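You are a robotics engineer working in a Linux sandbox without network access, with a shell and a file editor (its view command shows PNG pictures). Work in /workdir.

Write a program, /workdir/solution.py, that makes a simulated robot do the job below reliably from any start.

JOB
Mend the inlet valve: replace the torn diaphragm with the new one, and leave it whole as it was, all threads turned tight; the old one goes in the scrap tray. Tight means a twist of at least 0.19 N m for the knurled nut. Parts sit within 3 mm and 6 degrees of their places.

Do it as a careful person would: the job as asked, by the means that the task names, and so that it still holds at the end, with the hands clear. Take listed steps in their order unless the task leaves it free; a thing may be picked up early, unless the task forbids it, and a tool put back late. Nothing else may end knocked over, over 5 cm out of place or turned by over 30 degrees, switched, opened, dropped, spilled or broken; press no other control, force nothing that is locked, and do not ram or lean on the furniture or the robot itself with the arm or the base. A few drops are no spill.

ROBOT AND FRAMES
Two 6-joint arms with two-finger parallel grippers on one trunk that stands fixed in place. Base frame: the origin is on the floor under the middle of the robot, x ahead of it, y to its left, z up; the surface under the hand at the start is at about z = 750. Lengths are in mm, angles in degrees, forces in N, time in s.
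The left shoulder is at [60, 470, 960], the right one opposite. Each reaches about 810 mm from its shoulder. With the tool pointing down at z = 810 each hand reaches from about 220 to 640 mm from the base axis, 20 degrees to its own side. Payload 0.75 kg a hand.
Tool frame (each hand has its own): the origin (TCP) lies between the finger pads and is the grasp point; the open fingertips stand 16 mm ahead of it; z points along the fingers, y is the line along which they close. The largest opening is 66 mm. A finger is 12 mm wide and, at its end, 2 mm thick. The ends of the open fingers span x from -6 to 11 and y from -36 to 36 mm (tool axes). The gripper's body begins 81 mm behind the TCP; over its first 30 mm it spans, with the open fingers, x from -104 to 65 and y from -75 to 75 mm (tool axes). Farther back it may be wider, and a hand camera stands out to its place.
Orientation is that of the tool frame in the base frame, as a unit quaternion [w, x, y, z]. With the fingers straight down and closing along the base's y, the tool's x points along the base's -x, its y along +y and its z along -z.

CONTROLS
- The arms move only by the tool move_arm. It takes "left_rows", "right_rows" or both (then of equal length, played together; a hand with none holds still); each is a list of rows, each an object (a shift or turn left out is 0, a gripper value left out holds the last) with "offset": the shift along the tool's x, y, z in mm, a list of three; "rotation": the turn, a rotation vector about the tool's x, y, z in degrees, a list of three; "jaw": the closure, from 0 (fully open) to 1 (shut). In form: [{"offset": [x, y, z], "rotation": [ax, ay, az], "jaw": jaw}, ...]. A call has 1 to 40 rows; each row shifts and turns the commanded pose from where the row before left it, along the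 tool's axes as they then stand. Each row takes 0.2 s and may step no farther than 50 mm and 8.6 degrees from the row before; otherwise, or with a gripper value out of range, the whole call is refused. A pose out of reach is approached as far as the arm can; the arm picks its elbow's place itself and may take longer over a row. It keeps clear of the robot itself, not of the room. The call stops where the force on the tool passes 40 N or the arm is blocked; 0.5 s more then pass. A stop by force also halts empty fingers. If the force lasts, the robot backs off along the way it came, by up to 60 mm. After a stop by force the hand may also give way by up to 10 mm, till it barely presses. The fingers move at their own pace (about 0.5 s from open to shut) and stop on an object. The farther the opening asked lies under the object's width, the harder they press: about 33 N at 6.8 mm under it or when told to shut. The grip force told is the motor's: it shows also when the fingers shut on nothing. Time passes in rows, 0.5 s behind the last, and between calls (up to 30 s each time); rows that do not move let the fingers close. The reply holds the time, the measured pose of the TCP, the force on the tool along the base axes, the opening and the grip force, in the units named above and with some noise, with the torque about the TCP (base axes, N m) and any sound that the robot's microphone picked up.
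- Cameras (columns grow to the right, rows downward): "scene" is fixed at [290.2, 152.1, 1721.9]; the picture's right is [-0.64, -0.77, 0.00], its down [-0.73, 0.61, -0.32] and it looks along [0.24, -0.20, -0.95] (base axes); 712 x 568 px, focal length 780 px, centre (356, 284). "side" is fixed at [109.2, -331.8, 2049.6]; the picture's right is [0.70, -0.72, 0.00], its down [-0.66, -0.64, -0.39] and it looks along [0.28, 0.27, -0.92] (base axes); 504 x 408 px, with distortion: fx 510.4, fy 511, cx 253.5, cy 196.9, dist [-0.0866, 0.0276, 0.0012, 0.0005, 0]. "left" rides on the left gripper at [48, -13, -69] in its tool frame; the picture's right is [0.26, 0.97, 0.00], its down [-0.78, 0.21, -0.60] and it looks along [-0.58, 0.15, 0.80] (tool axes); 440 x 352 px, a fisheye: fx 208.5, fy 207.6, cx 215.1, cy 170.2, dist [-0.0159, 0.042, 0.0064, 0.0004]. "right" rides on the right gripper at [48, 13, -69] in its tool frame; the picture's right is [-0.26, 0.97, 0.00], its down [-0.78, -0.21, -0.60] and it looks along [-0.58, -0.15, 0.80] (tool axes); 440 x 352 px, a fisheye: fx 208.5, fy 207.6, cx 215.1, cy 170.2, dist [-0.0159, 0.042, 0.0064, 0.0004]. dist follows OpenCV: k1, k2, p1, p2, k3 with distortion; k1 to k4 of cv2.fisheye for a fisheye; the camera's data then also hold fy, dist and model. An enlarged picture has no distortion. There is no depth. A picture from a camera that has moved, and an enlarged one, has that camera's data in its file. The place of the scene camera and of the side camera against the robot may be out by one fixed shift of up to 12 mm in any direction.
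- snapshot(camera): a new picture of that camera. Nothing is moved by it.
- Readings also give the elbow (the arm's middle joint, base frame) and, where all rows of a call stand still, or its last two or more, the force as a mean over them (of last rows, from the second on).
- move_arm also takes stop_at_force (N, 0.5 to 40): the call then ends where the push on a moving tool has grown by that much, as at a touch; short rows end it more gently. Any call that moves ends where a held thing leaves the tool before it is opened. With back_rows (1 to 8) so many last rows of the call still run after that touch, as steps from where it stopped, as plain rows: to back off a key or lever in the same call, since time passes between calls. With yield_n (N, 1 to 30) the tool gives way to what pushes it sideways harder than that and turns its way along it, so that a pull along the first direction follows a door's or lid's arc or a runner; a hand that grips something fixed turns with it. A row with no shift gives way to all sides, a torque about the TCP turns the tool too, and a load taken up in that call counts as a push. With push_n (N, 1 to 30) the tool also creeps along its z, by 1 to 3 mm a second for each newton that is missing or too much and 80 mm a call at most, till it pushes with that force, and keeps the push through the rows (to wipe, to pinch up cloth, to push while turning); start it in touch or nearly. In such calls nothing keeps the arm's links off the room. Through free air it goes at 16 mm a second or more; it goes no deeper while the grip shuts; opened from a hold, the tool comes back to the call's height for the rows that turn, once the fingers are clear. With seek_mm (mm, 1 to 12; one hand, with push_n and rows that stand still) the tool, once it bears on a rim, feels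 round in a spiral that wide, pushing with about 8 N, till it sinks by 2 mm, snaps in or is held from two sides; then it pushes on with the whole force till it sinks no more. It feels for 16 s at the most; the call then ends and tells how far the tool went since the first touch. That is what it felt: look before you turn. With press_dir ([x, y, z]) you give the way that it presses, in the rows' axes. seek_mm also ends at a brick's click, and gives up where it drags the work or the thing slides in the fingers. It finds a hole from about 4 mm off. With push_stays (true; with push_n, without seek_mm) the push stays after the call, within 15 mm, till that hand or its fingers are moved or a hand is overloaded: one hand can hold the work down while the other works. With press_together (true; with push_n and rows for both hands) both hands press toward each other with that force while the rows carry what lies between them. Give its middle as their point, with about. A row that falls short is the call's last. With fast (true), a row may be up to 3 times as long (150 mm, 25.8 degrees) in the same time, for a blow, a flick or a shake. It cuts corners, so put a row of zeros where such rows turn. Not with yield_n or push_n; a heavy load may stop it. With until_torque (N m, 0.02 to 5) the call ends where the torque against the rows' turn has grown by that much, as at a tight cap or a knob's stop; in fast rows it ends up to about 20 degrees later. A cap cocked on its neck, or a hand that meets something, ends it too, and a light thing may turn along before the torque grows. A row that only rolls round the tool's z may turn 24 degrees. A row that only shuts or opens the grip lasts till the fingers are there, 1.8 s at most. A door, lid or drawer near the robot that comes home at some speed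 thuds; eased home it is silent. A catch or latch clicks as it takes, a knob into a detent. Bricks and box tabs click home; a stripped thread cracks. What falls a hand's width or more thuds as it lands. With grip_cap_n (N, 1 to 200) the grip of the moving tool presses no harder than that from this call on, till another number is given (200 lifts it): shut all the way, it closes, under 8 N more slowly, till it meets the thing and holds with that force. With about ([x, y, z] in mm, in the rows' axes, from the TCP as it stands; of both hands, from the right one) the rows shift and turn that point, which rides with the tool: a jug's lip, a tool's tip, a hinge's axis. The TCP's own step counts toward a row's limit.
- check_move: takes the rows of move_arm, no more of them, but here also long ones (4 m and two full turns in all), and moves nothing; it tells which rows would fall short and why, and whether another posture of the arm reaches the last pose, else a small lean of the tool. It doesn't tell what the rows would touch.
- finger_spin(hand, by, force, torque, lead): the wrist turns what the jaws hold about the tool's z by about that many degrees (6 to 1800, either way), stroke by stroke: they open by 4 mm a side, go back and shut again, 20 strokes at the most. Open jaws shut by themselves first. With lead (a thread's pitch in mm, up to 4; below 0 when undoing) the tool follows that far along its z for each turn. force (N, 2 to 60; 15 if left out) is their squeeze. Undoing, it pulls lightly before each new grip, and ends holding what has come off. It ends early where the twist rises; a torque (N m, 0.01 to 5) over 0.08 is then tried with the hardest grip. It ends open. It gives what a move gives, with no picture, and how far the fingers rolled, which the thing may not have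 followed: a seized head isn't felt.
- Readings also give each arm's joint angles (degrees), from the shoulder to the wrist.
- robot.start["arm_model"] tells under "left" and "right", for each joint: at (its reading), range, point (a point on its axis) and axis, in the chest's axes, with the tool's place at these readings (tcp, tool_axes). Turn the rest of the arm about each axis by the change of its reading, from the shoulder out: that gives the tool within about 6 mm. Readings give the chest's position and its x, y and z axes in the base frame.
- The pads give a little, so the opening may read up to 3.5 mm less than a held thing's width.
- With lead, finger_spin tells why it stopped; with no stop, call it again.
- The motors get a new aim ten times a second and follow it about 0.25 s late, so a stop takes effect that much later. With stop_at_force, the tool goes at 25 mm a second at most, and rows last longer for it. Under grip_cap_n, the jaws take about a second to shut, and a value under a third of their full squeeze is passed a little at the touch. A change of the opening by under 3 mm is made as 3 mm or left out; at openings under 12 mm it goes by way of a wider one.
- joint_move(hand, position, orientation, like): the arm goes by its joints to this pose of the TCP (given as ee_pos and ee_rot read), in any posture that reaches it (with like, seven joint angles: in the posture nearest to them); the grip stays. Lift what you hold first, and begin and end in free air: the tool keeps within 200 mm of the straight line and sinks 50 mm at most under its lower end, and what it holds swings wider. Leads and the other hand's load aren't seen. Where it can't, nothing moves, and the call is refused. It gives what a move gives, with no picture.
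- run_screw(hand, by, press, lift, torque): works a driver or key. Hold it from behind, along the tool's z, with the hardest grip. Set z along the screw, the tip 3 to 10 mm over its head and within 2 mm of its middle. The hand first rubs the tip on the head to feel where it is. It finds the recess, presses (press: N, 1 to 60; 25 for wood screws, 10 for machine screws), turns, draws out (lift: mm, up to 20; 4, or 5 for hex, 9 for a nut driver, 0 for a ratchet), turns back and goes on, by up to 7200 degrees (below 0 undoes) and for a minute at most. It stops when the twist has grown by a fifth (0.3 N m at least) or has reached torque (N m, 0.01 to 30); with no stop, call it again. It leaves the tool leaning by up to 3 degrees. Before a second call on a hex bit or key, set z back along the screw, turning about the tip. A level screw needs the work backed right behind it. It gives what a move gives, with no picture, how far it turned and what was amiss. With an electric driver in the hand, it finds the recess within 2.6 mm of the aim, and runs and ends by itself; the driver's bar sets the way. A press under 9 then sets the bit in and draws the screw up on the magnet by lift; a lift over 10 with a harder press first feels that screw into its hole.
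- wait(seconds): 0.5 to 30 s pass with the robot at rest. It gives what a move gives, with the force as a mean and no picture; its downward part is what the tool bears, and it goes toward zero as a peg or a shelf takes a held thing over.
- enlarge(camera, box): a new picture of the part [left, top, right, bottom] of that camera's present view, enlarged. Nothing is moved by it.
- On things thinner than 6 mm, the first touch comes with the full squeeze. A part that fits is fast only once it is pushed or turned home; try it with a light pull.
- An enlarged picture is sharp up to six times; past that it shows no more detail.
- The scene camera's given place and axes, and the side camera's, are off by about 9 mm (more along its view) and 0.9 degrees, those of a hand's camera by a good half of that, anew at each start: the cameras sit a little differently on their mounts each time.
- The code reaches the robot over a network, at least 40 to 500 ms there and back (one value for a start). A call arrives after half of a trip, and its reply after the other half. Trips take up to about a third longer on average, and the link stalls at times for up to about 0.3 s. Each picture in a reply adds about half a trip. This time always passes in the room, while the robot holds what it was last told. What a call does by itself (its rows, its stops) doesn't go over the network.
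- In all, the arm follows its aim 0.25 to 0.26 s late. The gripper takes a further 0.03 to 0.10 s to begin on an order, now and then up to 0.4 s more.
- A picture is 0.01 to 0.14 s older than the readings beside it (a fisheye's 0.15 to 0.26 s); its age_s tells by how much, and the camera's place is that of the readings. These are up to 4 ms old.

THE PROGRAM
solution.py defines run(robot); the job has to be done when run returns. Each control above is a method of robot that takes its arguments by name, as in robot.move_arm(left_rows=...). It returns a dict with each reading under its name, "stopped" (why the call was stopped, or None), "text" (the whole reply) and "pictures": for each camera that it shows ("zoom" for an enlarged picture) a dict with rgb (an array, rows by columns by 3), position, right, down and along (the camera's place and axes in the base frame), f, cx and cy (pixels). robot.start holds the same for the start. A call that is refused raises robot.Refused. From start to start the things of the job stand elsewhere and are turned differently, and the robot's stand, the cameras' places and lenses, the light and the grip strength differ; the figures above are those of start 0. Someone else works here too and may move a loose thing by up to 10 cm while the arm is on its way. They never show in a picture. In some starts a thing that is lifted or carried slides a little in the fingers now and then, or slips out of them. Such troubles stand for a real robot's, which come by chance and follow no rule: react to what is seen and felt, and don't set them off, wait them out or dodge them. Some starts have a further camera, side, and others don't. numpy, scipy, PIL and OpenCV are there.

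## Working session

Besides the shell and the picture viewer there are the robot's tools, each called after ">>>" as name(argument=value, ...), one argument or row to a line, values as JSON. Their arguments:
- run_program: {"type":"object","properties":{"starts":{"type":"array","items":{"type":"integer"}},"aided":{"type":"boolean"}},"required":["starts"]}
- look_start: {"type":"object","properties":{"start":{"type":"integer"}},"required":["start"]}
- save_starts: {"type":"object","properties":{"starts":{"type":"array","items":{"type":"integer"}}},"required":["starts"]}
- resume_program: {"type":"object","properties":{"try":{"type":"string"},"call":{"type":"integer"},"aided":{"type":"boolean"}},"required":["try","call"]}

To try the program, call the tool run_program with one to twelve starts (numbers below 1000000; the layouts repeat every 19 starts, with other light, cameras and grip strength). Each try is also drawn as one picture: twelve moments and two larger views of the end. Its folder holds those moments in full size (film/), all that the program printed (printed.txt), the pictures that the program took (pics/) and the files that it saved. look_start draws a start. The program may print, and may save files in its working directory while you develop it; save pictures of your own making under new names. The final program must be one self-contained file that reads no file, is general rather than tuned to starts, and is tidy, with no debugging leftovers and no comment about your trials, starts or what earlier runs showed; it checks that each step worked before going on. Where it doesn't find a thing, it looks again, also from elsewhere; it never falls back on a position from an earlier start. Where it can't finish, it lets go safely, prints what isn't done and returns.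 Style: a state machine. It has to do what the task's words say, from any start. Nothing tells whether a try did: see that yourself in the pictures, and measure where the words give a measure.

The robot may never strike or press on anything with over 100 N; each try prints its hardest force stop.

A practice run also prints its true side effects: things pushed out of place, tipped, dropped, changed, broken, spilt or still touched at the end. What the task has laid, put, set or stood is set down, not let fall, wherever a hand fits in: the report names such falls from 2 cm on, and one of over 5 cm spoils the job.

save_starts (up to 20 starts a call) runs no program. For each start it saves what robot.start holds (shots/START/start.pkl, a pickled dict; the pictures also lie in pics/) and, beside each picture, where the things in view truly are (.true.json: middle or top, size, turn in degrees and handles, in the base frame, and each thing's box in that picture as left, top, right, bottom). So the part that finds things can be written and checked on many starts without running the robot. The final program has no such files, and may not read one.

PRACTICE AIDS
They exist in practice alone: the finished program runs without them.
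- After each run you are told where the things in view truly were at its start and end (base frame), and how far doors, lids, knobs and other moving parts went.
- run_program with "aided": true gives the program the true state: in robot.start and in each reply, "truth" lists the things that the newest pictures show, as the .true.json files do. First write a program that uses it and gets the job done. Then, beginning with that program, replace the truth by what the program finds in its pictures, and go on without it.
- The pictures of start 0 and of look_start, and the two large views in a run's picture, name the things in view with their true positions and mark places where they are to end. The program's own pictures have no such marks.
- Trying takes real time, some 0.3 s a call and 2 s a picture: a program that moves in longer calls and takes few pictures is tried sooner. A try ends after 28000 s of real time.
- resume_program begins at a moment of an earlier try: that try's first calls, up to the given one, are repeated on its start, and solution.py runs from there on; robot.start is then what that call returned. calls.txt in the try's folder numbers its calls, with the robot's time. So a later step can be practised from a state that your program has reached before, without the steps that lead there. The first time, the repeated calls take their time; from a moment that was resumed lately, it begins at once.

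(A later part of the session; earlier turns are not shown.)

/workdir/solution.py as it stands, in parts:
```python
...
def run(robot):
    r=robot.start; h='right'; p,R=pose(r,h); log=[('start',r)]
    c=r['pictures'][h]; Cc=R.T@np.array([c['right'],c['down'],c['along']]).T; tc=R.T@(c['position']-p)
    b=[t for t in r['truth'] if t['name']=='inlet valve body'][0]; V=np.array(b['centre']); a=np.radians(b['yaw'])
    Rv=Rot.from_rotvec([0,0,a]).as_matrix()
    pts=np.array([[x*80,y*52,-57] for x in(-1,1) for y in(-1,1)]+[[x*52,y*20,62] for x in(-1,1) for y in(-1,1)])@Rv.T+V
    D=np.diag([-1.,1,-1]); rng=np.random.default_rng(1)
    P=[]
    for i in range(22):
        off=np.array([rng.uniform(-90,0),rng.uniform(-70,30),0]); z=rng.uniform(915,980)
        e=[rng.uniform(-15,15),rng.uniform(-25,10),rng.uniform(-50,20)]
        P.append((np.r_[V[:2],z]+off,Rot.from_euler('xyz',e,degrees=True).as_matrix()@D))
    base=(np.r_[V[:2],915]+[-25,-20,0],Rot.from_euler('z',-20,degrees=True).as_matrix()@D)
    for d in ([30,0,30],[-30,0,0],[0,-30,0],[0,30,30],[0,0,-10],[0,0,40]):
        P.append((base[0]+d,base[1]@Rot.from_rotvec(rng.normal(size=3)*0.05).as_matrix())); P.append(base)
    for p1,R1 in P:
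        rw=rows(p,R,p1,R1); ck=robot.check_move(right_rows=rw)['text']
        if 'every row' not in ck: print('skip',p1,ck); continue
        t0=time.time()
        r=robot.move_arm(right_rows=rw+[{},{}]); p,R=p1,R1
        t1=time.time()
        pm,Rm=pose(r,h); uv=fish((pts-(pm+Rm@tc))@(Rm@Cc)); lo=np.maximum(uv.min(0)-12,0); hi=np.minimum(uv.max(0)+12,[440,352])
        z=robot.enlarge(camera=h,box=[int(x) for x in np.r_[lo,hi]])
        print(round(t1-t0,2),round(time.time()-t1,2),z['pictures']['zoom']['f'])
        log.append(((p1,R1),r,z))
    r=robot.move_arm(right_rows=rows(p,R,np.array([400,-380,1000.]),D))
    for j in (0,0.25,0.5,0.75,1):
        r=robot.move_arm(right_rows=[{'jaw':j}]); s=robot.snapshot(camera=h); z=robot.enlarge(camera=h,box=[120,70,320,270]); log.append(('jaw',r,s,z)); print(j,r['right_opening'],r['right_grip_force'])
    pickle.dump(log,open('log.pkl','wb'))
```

View /tmp/m0.png

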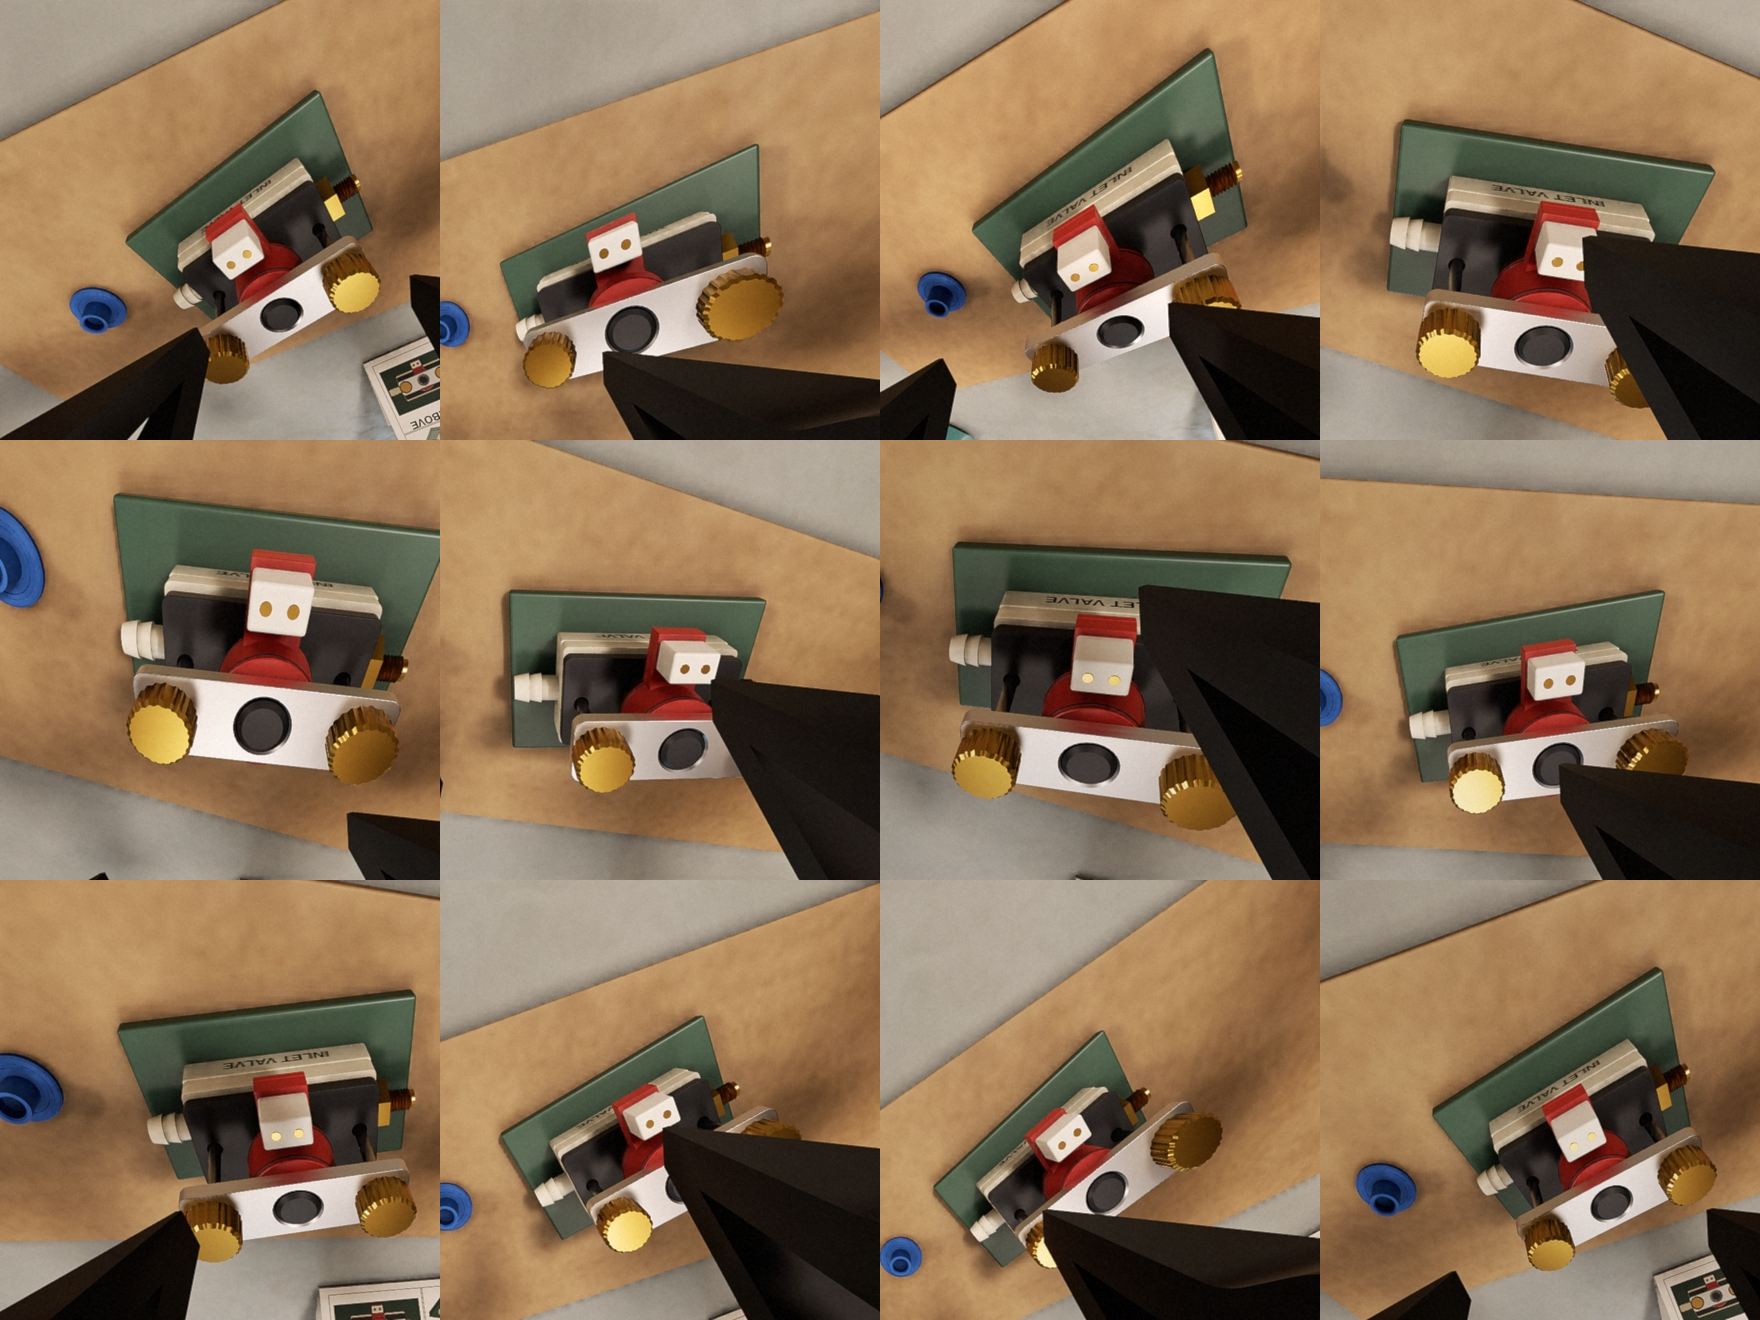

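View /tmp/m1.png

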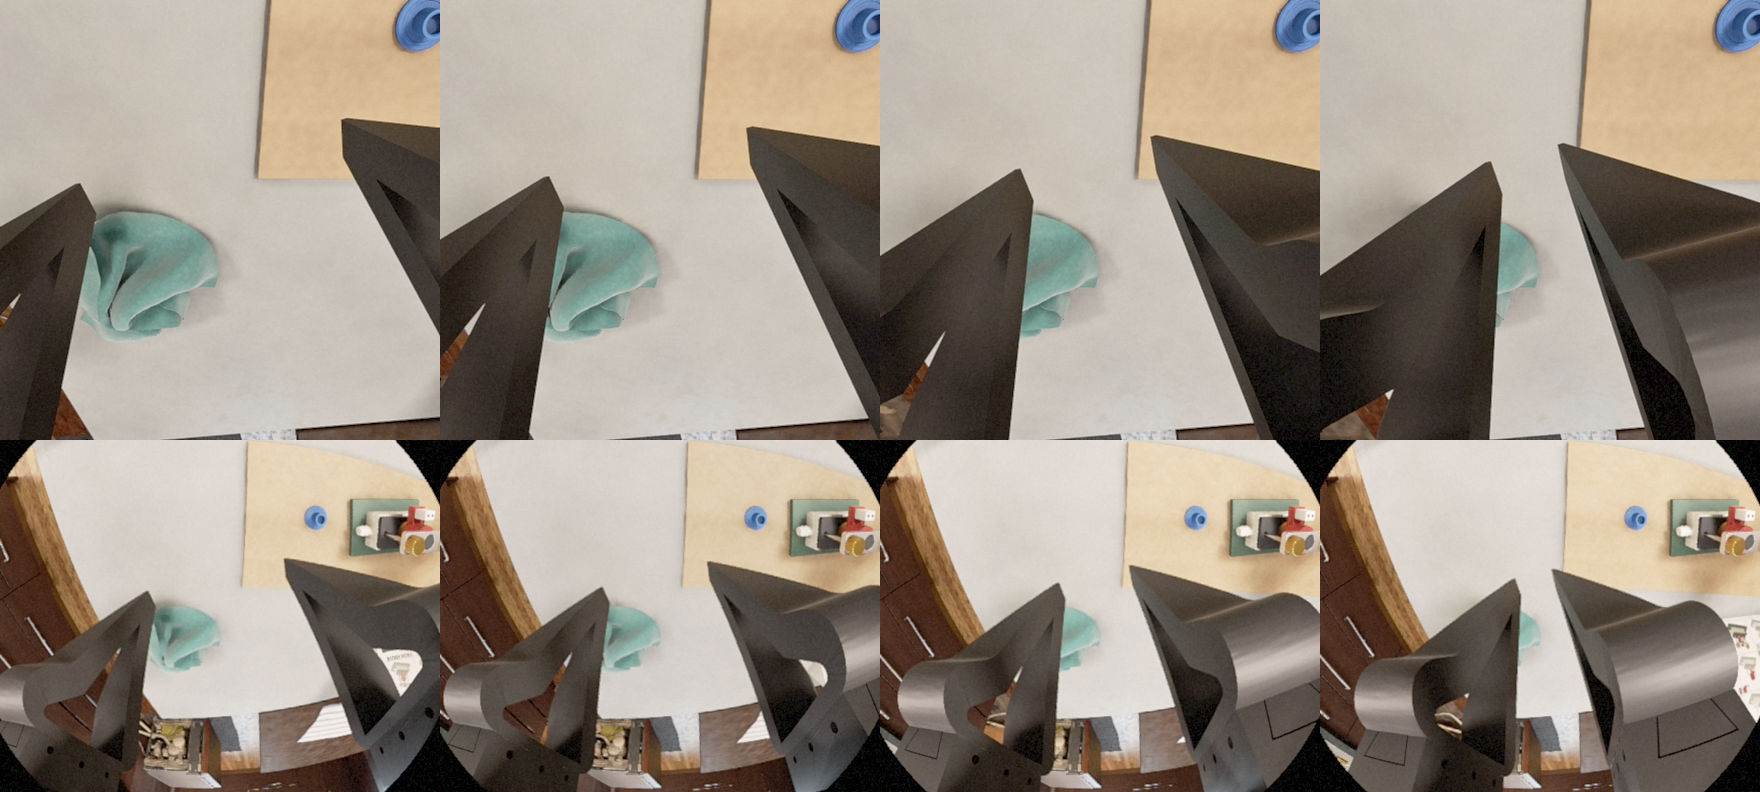

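```bash
cd /workdir/src; cat > a_head.py <<'E'
"""Mend the inlet valve: strip it, swap the diaphragm, build it up again and tighten the nuts.

The arms are soft and their readings are off by millimetres and degrees, so every grasp and every
fit is steered by the hand's camera: small 3-D models of the parts are fitted to the edges in its
pictures. Lengths are in mm; angles are in radians unless a name or a call says degrees.
"""
import cv2
import numpy as np
from scipy.spatial.transform import Rotation

DEG = np.pi / 180


class Trouble(Exception):
    """A step did not work out; the state machine decides what follows."""


# ---------------------------------------------------------------- poses (4 x 4 matrices)

def rigid(rot=None, pos=None):
    pose = np.eye(4)
    if rot is not None:
        pose[:3, :3] = rot
    if pos is not None:
        pose[:3, 3] = pos
    return pose


def shift(x=0.0, y=0.0, z=0.0):
    return rigid(pos=(x, y, z))


def turn(x=0.0, y=0.0, z=0.0):
    return rigid(cv2.Rodrigues(np.array([x, y, z], float))[0])


def inv(pose):
    return rigid(pose[:3, :3].T, -pose[:3, :3].T @ pose[:3, 3])


def from_vector(vec):
    return shift(*vec[:3]) @ turn(*vec[3:])


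def to_vector(pose):
    return np.r_[pose[:3, 3], Rotation.from_matrix(pose[:3, :3]).as_rotvec()]


def apply(pose, points):
    return np.asarray(points, float) @ pose[:3, :3].T + pose[:3, 3]


def unit(vec):
    return vec / np.maximum(np.linalg.norm(vec, axis=-1, keepdims=True), 1e-12)


def wrap(angle, period=2 * np.pi):
    return (angle + period / 2) % period - period / 2


def yaw_of(pose):
    return np.arctan2(pose[1, 0], pose[0, 0])


def lean_of(pose):
    return np.arccos(np.clip(pose[2, 2], -1, 1))


def upright(x, y, z, yaw=0.0):
    return shift(x, y, z) @ turn(z=yaw)


def spread(*sigmas):
    """Covariance of a pose from three shifts (mm) and three turns (degrees)."""
    return np.diag(np.square(np.r_[sigmas[:3], np.radians(sigmas[3:])]))
E
cat > b_solid.py <<'E'


# ---------------------------------------------------------------- convex solids

class Solid:
    """A convex body through rings of equally many corners, made of one stuff."""

    def __init__(self, stuff, rings, at=None, fit=True, creases=False):
        rings = np.array(rings, float)
        if at is not None:
            rings = apply(at, rings)
        self.stuff, self.fit, self.creases = stuff, fit, creases
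        levels, n = rings.shape[:2]
        self.corners = rings.reshape(-1, 3)
        self.middle = self.corners.mean(0)
        self.radius = np.linalg.norm(self.corners - self.middle, axis=1).max()
        after = np.roll(rings, -1, axis=1)
        sides = np.cross(after[1:] - rings[:-1], rings[1:] - after[:-1]).reshape(-1, 3)
        ends = [np.cross(rings[k], after[k]).sum(0) for k in (0, -1)]
        normals = unit(np.vstack([sides, ends]))
        anchors = np.vstack([rings[:-1].reshape(-1, 3), rings[0, :1], rings[-1, :1]])
        normals *= np.sign(np.sum(normals * (anchors - self.middle), axis=1))[:, None]
        self.normals, self.offsets = normals, np.sum(normals * anchors, axis=1)
        index = np.arange(levels * n).reshape(levels, n)
        side = index[:-1]
        below = np.vstack([np.full(n, side.size), side])
        above = np.vstack([side, np.full(n, side.size + 1)])
        self.edges = np.vstack([np.c_[index.ravel(), np.roll(index, -1, 1).ravel()],
                                np.c_[index[:-1].ravel(), index[1:].ravel()]])
        self.faces = np.vstack([np.c_[below.ravel(), above.ravel()],
                                np.c_[side.ravel(), np.roll(side, 1, 1).ravel()]])
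        self.sharp = np.sum(normals[self.faces[:, 0]] * normals[self.faces[:, 1]], axis=1) < 0.5

    def outline(self, eye):
        """The edges that bound the body as seen from eye, and its creases if they are of use."""
        front = (self.normals @ eye > self.offsets)[self.faces]
        shown = front[:, 0] != front[:, 1]
        if self.creases:
            shown |= front.all(1) & self.sharp
        return self.edges[shown]

    def hit(self, eye, rays):
        """How far along each unit ray the body is met; infinite where it is missed."""
        far = np.full(len(rays), np.inf)
        to_middle = self.middle - eye
        near = np.flatnonzero(to_middle @ to_middle - (rays @ to_middle) ** 2 < self.radius ** 2)
        if near.size:
            slope = rays[near] @ self.normals.T
            reach = (self.offsets - self.normals @ eye) / np.where(np.abs(slope) < 1e-9, 1e-9, slope)
            enter = np.where(slope < 0, reach, -np.inf).max(1)
            leave = np.where(slope >= 0, reach, np.inf).min(1)
            far[near] = np.where((enter < leave) & (enter > 0), enter, np.inf)
        return far


def round_body(stuff, profile, sides=32, **options):
    """A body of revolution about z from (radius, height) pairs."""
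    angle = np.arange(sides) * 2 * np.pi / sides
    return Solid(stuff, [np.c_[r * np.cos(angle), r * np.sin(angle), np.full(sides, z)]
                         for r, z in profile], **options)


def cylinder(stuff, radius, low, high, **options):
    return round_body(stuff, [(radius, low), (radius, high)], **options)


def disc(stuff, radius, height, **options):
    """A round mark or hole in a level face."""
    return cylinder(stuff, radius, height, height + 0.02, **options)


def block(stuff, length, width, low, high, corner=0.5, bevel=0.0, **options):
    """A box with rounded upright corners and bevelled top and bottom rims."""
    angle = (np.arange(4)[:, None] * 90 + np.linspace(0, 90, 5)).ravel() * DEG
    signs = np.repeat([[1, 1], [-1, 1], [-1, -1], [1, -1]], 5, axis=0)
    centres = signs * [length / 2 - corner, width / 2 - corner]
    levels = [(bevel, low), (0, low + bevel), (0, high - bevel), (bevel, high)] if bevel else [(0, low), (0, high)]
    return Solid(stuff, [np.c_[centres + max(corner - cut, 0.05) * np.c_[np.cos(angle), np.sin(angle)],
                               np.full(20, z)] for cut, z in levels], **options)
E
cat > d_vision.py <<'E'


# ---------------------------------------------------------------- fitting models to pictures

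def log_colour(rgb):
    """Brightness, red against green and yellow against blue, all as logarithms."""
    return np.log(np.asarray(rgb, np.float32) + 10) @ np.float32([[1 / 3, 1, 0.5], [1 / 3, -1, 0.5], [1 / 3, 0, -1]])


# Each stuff's usual colour, and how far its brightness and its two hues stray.
STUFFS = {
    'wood': ((175, 125, 75), (0.30, 0.07, 0.12)),
    'green': ((55, 80, 55), (0.35, 0.09, 0.14)),
    'white': ((200, 190, 170), (0.35, 0.07, 0.16)),
    'black': ((40, 35, 33), (0.50, 0.14, 0.18)),
    'red': ((140, 35, 28), (0.40, 0.25, 0.25)),
    'blue': ((25, 55, 115), (0.40, 0.22, 0.35)),
    'brass': ((150, 100, 30), (0.70, 0.20, 0.45)),
    'steel': ((150, 135, 125), (0.80, 0.18, 0.28)),
    'finger': ((22, 19, 16), (0.45, 0.15, 0.20)),
    'any': ((110, 95, 80), (1.20, 0.60, 0.70)),
}
STUFF_NAMES = list(STUFFS)
STUFF_MEAN = log_colour([colour for colour, _ in STUFFS.values()])
STUFF_VAR = np.square([stray for _, stray in STUFFS.values()])


class View:
    """A pinhole picture. A scene for it is a list of (solids, pose in the camera's frame)."""

    def __init__(self, picture):
        self.rgb = cv2.GaussianBlur(picture['rgb'].astype(np.float32), (0, 0), 0.6)
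        self.f = picture['f']
        self.centre = np.array([picture['cx'], picture['cy']]) - 0.5
        self.size = np.array(self.rgb.shape[1::-1])

    def project(self, points):
        return self.f * points[:, :2] / np.maximum(points[:, 2:], 1.0) + self.centre

    def rays(self, pixels):
        return unit(np.c_[(pixels - self.centre) / self.f, np.ones(len(pixels))])

    def inside(self, pixels, margin=0):
        return np.all((pixels >= margin) & (pixels <= self.size - 1 - margin), axis=-1)

    def colours(self, pixels):
        pixels = np.float32(pixels)
        return cv2.remap(self.rgb, pixels[..., 0], pixels[..., 1], cv2.INTER_LINEAR, borderMode=cv2.BORDER_REPLICATE)

    def cast(self, scene, pixels):
        """For each pixel: the distance to what the scene shows there, its stuff and its entry in the scene."""
        rays = self.rays(pixels)
        far = np.full(len(rays), np.inf)
        stuff = np.full(len(rays), STUFF_NAMES.index('any'))
        entry = np.full(len(rays), -1)
        for number, (solids, pose) in enumerate(scene):
            eye, local = inv(pose)[:3, 3], rays @ pose[:3, :3]
            for solid in solids:
                reach = solid.hit(eye, local)
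                nearer = reach < far
                far[nearer], stuff[nearer], entry[nearer] = reach[nearer], STUFF_NAMES.index(solid.stuff), number
        return far, stuff, entry


class Edges:
    """Points on a model's visible edges, with the change of colour that is to be expected across each."""

    def __init__(self, view, solids, pose, others, spacing=4.0, guard=3.0):
        eye = inv(pose)[:3, 3]
        points, normals, origin = [np.zeros((0, 3))], [np.zeros((0, 2))], [np.zeros((0, 4))]
        for number, solid in enumerate(solids):
            edges = solid.outline(eye)
            if not solid.fit or not len(edges):
                continue
            seen = apply(pose, solid.corners)
            edges = edges[(seen[edges, 2] > 10).all(1)]
            pixels = view.project(seen)
            step = pixels[edges[:, 1]] - pixels[edges[:, 0]]
            length = np.linalg.norm(step, axis=1)
            ends = np.cumsum(length)
            marks = np.arange(spacing / 2, length.sum(), spacing)
            which = np.searchsorted(ends, marks)
            part = 1 - (ends[which] - marks) / length[which]
            first, second = solid.corners[edges[which, 0]], solid.corners[edges[which, 1]]
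            points.append(first + part[:, None] * (second - first))
            normals.append(unit(step[which])[:, ::-1] * [1, -1])
            origin.append(np.c_[np.full(len(which), number), edges[which], part])
        points, normals, origin = np.vstack(points), np.vstack(normals), np.vstack(origin)
        seen = apply(pose, points)
        pixels = view.project(seen)
        keep = view.inside(pixels, 3)
        points, normals, origin, seen, pixels = (a[keep] for a in (points, normals, origin, seen, pixels))
        probes = np.vstack([pixels + side * normals for side in (-guard, -1.0, 1.0, guard)])
        far, stuff, _ = (a.reshape(4, -1) for a in view.cast([(solids, pose)] + others, probes))
        depth = np.linalg.norm(seen, axis=1)
        slack = 1.5 + 4 * depth / view.f
        keep = (far[1:3] > depth - slack).all(0) & (stuff[0] == stuff[1]) & (stuff[2] == stuff[3])
        keep &= (stuff[1] != stuff[2]) | np.array([s.creases for s in solids])[origin[:, 0].astype(int)]
        self.points, self.normals, self.origin = points[keep], normals[keep], origin[keep]
        before, after = stuff[1, keep], stuff[2, keep]
        self.sides = np.c_[before, after]
        self.change = STUFF_MEAN[after] - STUFF_MEAN[before]
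        self.stray = STUFF_VAR[after] + STUFF_VAR[before]

    def scan(self, view, pixels, reach, pitch=0.5):
        """Look across each edge. Gives the offsets, the contrast and how well each place matches."""
        lag = int(round(2 / pitch))
        offsets = np.arange(-int(reach / pitch) - lag, int(reach / pitch) + lag + 1) * pitch
        line = pixels[:, None] + offsets[None, :, None] * self.normals[:, None]
        along = 1.2 * self.normals[:, None, ::-1] * [1, -1]
        rgb = (view.colours(line - along) + view.colours(line) + view.colours(line + along)) / 3
        tone = log_colour(rgb)
        change = tone[:, 2 * lag:] - tone[:, :-2 * lag]
        size = np.sum(np.square(change / np.float32([0.22, 0.10, 0.16])), axis=2)
        odd = np.sum(np.square(change - self.change[:, None]) / self.stray[:, None], axis=2)
        match = size / (1 + size) / (1 + odd / 6) ** 3 * view.inside(line[:, lag:-lag], 2)
        contrast = np.linalg.norm(rgb[:, lag + 1:1 - lag] - rgb[:, lag - 1:-lag - 1], axis=2)
        return offsets[lag:-lag], contrast, match


class Fit:
    """A model's pose in the camera's frame, its information matrix and the share of its edges that were found."""

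    def __init__(self, pose, info=None, share=0.0, count=0):
        self.pose, self.share, self.count = pose, share, count
        self.info = np.zeros((6, 6)) if info is None else info


def edge_slopes(view, edges, pose):
    """Pixels of the edge points, and how they move across their edges with the model's own six motions."""
    seen = apply(pose, edges.points)
    pixels = view.project(seen)
    across = np.c_[edges.normals, -np.sum(edges.normals * seen[:, :2], axis=1) / seen[:, 2]] * view.f / seen[:, 2:]
    across = across @ pose[:3, :3]
    return pixels, np.c_[across, np.cross(edges.points, across)]


def coarse_pose(view, solids, guess, prior, others):
    """The best of many poses drawn round the guess, narrowed down in a few rounds."""
    edges = Edges(view, solids, guess, others, spacing=7.0)
    if len(edges.points) < 8:
        return guess
    pixels, slopes = edge_slopes(view, edges, guess)
    sway = np.sqrt(np.einsum('ij,jk,ik->i', slopes, prior, slopes))
    reach = float(np.clip(3 * np.percentile(sway, 80), 6, 90))
    offsets, _, match = edges.scan(view, pixels, reach, pitch=1.0)
    match = np.float32(np.pad(match - match.mean(1, keepdims=True), ((0, 0), (1, 1))))
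    rng, rows = np.random.default_rng(0), np.arange(len(pixels))
    root = np.linalg.cholesky(prior)
    draws = np.vstack([np.zeros(6), 1.2 * rng.standard_normal((2500, 6))])
    for blur in (reach / 8, reach / 16, reach / 32, reach / 64):
        soft = cv2.GaussianBlur(match, (0, 1), max(blur, 0.8))
        soft /= max(float(np.percentile(soft.max(1), 75)), 1e-3)
        moved = np.rint(draws @ root.T @ slopes.T - offsets[0] + 1).astype(int)
        score = soft[rows, np.clip(moved, 0, soft.shape[1] - 1)].mean(1) - 0.004 * np.sum(draws ** 2, axis=1)
        best = draws[np.argsort(-score)[:25]]
        gain = root.T @ slopes.T @ slopes @ root / len(rows) / max(blur, 1.0) ** 2
        jitter = np.linalg.cholesky(np.linalg.inv(2 * gain + 4 * np.eye(6)))
        draws = np.vstack([best, np.repeat(best, 60, axis=0) + rng.standard_normal((1500, 6)) @ jitter.T])
    return guess @ from_vector(root @ best[0])


def edge_offsets(view, edges, pixels, width):
    """For each edge point the offset to the likeliest edge in the picture, and that edge's worth."""
    offsets, contrast, match = edges.scan(view, pixels, 2.5 * width + 1)
    peak = (contrast[:, 1:-1] >= contrast[:, :-2]) & (contrast[:, 1:-1] > contrast[:, 2:])
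    strength = contrast[:, 1:-1] / (contrast.max(1, keepdims=True) + 1e-6)
    worth = peak * match[:, 1:-1] * np.sqrt(strength)
    best = np.argmax(worth * np.exp(-0.5 * (offsets[1:-1] / width) ** 2), axis=1)
    rows = np.arange(len(best))
    low, top, high = (contrast[rows, best + k] for k in range(3))
    return offsets[best + 1] + 0.25 * (high - low) / np.maximum(2 * top - low - high, 1e-3), worth[rows, best]


def fit_model(view, solids, guess, prior, others=()):
    """Fit a model to the picture, from a guess whose covariance in the model's own axes is prior."""
    others = list(others)
    pose = coarse_pose(view, solids, guess, prior, others)
    firmness = np.linalg.inv(prior)
    for width in (4.0, 2.5, 1.6):
        edges = Edges(view, solids, pose, others)
        if len(edges.points) < 8:
            return Fit(pose)
        noise = np.hypot(0.5, 0.12 * view.f / np.linalg.norm(pose[:3, 3]))
        for _ in range(3):
            pixels, slopes = edge_slopes(view, edges, pose)
            offset, worth = edge_offsets(view, edges, pixels, width * noise / 0.6)
            weight = np.minimum(worth / 0.4, 1) / (1 + (offset / (0.8 * width * noise)) ** 2) ** 2 / (3 * noise) ** 2
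            info = slopes.T @ (weight[:, None] * slopes)
            pull = slopes.T @ (weight * offset) - firmness @ to_vector(inv(guess) @ pose)
            pose = pose @ from_vector(np.linalg.solve(info + firmness, pull))
    found = (worth > 0.12) & (np.abs(offset) < 2.2 * noise)
    return Fit(pose, info, found.mean(), int(found.sum()))
E
cat > ../exp/geo.py <<'E'
import sys,pickle,numpy as np,cv2
sys.path.insert(0,'/workdir/exp')
exec(''.join(open('/workdir/src/'+f).read() for f in('a_head.py','b_solid.py','d_vision.py')))
def campose(c): 
    R=np.array([c['right'],c['down'],c['along']]).T; u,s,v=np.linalg.svd(R); return rigid(u@v,c['position'])
def toolpose(r,h):
    q=r[h+'_ee_rot']; return rigid(Rotation.from_quat([q[1],q[2],q[3],q[0]]).as_matrix(),r[h+'_ee_pos'])
def draw(pic,items,scale=2,crop=None):
    v=View(pic); im=cv2.resize(np.ascontiguousarray(pic['rgb'][...,::-1]),None,fx=scale,fy=scale,interpolation=cv2.INTER_CUBIC)
    for k,(s,p) in enumerate(items):
        e=Edges(v,s,p,[x for j,x in enumerate(items) if j!=k])
        if not len(e.points): continue
        px=v.project(apply(p,e.points)); off,w=edge_offsets(v,e,px,2.0)
        for a,o,ww in zip(px,off,w):
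            cv2.circle(im,tuple(int(round(x)) for x in ((a+.5)*scale-.5)*16),14,(0,255,0) if ww>0.12 and abs(o)<1.3 else (255,0,255),-1,cv2.LINE_AA,4)
    return im
def geofit(obs,build,P,free,iters=3,width=2.0,fixpose=False,verbose=True):
    """obs: list of dict(view,pose,others,key,prior,guess); build(P,key)->solids"""
    for it in range(iters):
        keys={o['key'] for o in obs}
        base={k:build(P,k) for k in keys}
        pert={n:{k:build({**P,n:P[n]+0.05},k) for k in keys} for n in free}
        H=np.zeros((len(free),)*2);g=np.zeros(len(free));store=[];res=[]
        for o in obs:
            v=o['view'];S=base[o['key']]; e=Edges(v,S,o['pose'],o['others'])
            if len(e.points)<10: store.append(None); continue
            px,J=edge_slopes(v,e,o['pose']); off,w=edge_offsets(v,e,px,width*1.5)
            w=np.minimum(w/0.4,1)/(1+(off/width)**2)**2/1.5**2; res.append(off[w>0.1])
            G=np.zeros((len(px),len(free))); si=e.origin[:,0].astype(int)
            for j,n in enumerate(free):
                for s in np.unique(si):
                    m=si==s; C=pert[n][o['key']][s].corners; a=C[e.origin[m,1].astype(int)]; b=C[e.origin[m,2].astype(int)]
                    G[m,j]=np.sum((a+e.origin[m,3:4]*(b-a)-e.points[m])*J[m,:3],1)/0.05
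            F=np.linalg.inv(o['prior']); A=J.T@(w[:,None]*J)+F; B=J.T@(w[:,None]*G); a=J.T@(w*off)-F@to_vector(inv(o['guess'])@o['pose'])
            Ai=np.linalg.inv(A); H+=G.T@(w[:,None]*G)-B.T@Ai@B; g+=G.T@(w*off)-B.T@Ai@a; store.append((Ai,B,a))
        H+=np.eye(len(free))*1.0
        d=np.linalg.solve(H,g)
        for n,x in zip(free,d): P[n]+=x
        for o,s in zip(obs,store):
            if s: o['pose']=o['pose']@from_vector(s[0]@(s[2]-s[1]@d))
    sd=np.sqrt(np.diag(np.linalg.inv(H)))
    if verbose: print('med res %.2f'%np.median(np.abs(np.concatenate(res))),' '.join('%s=%.2f(%.2f)'%(n,P[n],s) for n,s in zip(free,sd)))
E
cat > ../exp/g1.py <<'E'
from geo import *
import time
P=dict(pl=150,pw=96,ph=8,bl=100,bw=54,bc=5,nl=96,nw=50,nh=49,nc=5,cr=21,c0=65,c1=94.5,kw=24,ky=44,k1=80,gl=20,gw=13,gy=35,g1=96,yl=100,yw=30,y0=94.5,y1=102,yc=6,hr=11,nr=12.3,n1=116.5,sx=38,dr=2,dx=4.5,bh=42)
def build(P,k=None):
    g=type('G',(),P)
    X=turn(y=np.pi/2)
    return [block('green',g.pl,g.pw,0,g.ph,1.5,0.8),block('white',g.bl,g.bw,8,g.bh,g.bc),
      cylinder('white',8,50,76,at=shift(z=25)@X,fit=False),cylinder('brass',13,-60,-50,at=shift(z=25)@X,fit=False),cylinder('brass',7,-76,-60,at=shift(z=25)@X,fit=False),
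      block('black',g.nl,g.nw,42,g.nh,g.nc),cylinder('steel',4,42,100,at=shift(38),fit=False),cylinder('steel',4,42,100,at=shift(-38),fit=False),
      cylinder('red',g.cr,g.c0,g.c1),block('red',g.kw,g.ky-10,g.c0,g.k1,at=shift(y=-(g.ky+10)/2)),block('white',g.gl,g.gw,78,g.g1,1,0.6,at=shift(y=-g.gy)),
      disc('brass',g.dr,g.g1,at=shift(g.dx,-g.gy)),disc('brass',g.dr,g.g1,at=shift(-g.dx,-g.gy)),
      block('steel',g.yl,g.yw,g.y0,g.y1,g.yc),disc('black',g.hr,g.y1),cylinder('brass',g.nr,102,g.n1,at=shift(g.sx)),cylinder('brass',g.nr,102,g.n1,at=shift(-g.sx))]
def fingers(op,st='finger'):
    return [Solid(st,[[(x0,s*op/2,z),(x1,s*op/2,z),(x1,s*(op/2+t),z),(x0,s*(op/2+t),z)] for z,x0,x1,t in((18,-9,9,4),(-50,-14,38,30))],fit=False) for s in(-1,1)]
BOARD=[block('wood',400,130,-9,0,fit=False)]
if __name__=='__main__':
  obs=[]
  for run in('004_start0','004_start4'):
    L=pickle.load(open(f'/workdir/runs/{run}/log.pkl','rb')); s=L[0][1]
    b=[t for t in s['truth'] if t['name']=='inlet valve body'][0]; V=upright(*b['centre'][:2],759,b['yaw']*DEG)
    mount=inv(toolpose(s,'right'))@campose(s['pictures']['right'])
    for e in L[1:]:
        if e[0]=='jaw': continue
        pic=e[2]['pictures']['zoom']; v=View(pic); guess=inv(campose(pic))@V
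        oth=[(fingers(66),inv(mount)),(BOARD,guess)]
        t0=time.time()
        f=fit_model(v,build(P),guess,spread(8,8,5,3,3,3),oth); oth[1]=(BOARD,f.pose)
        f=fit_model(v,build(P),f.pose,spread(2,2,2,2,2,2),oth)
        print(run,round(f.share,2),f.count,np.round(to_vector(inv(guess)@f.pose)/[1,1,1,DEG,DEG,DEG],1),round(time.time()-t0,2))
        obs.append(dict(view=v,pic=pic,pose=f.pose,guess=f.pose,prior=spread(9,9,9,9,9,9),others=oth,key=0,run=run,e=e,V=V,share=f.share))
  pickle.dump([{k:v for k,v in o.items() if k in('pose','run','V','share')} for o in obs],open('/tmp/obs.pkl','wb'))
  cv2.imwrite('/tmp/m0.png',np.vstack([np.hstack([draw(o['pic'],[(build(P),o['pose'])]+o['others']) for o in r]) for r in([obs[5],obs[6]],[obs[35],obs[39]])]))
E
cd ../exp; python3 g1.py | awk 'NR%4==0'
```

```text
004_start0 0.56 321 [12.9 19.1 -0.5  2.9 -4.9  1.8] 0.22
004_start0 0.57 319 [ 8.6 20.  -0.9  4.1 -4.5  2.8] 0.21
004_start0 0.49 170 [ 6.8 16.8 -2.3  2.   1.2  2.2] 0.16
004_start0 0.69 210 [13.3 16.2 -2.   2.5 -4.6  1.9] 0.12
004_start0 0.45 177 [18.8 16.2 -6.9  1.3 -0.5  0.4] 0.17
004_start0 0.67 185 [ 12.4   9.9 -10.3   1.6  -3.7   3.4] 0.12
004_start0 0.73 230 [12.2 12.4 -6.3  2.1 -3.9  3. ] 0.14
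004_start4 0.56 236 [-16.2   1.9   3.4   2.6   2.9  -3.6] 0.15
004_start4 0.54 330 [-21.8   6.4   2.6   3.    3.2  -3.1] 0.21
004_start4 0.51 276 [-15.8   3.2   5.3   3.    3.   -3.7] 0.16
004_start4 0.66 218 [-15.8  14.4   0.3   4.2   2.1  -3.2] 0.15
004_start4 0.54 218 [-8.6  7.8  4.6  3.3  1.7 -4.1] 0.15
004_start4 0.57 255 [-14.2   9.1   1.1   3.6   1.8  -3.7] 0.16
004_start4 0.51 172 [-8.4  8.9  3.2  3.6  1.4 -4. ] 0.15
004_start4 0.66 240 [-9.3  7.6  0.1  2.8  0.5 -4.5] 0.16
004_start4 0.7 221 [-9.8 11.7  0.7  3.3  1.1 -4.1] 0.15
```

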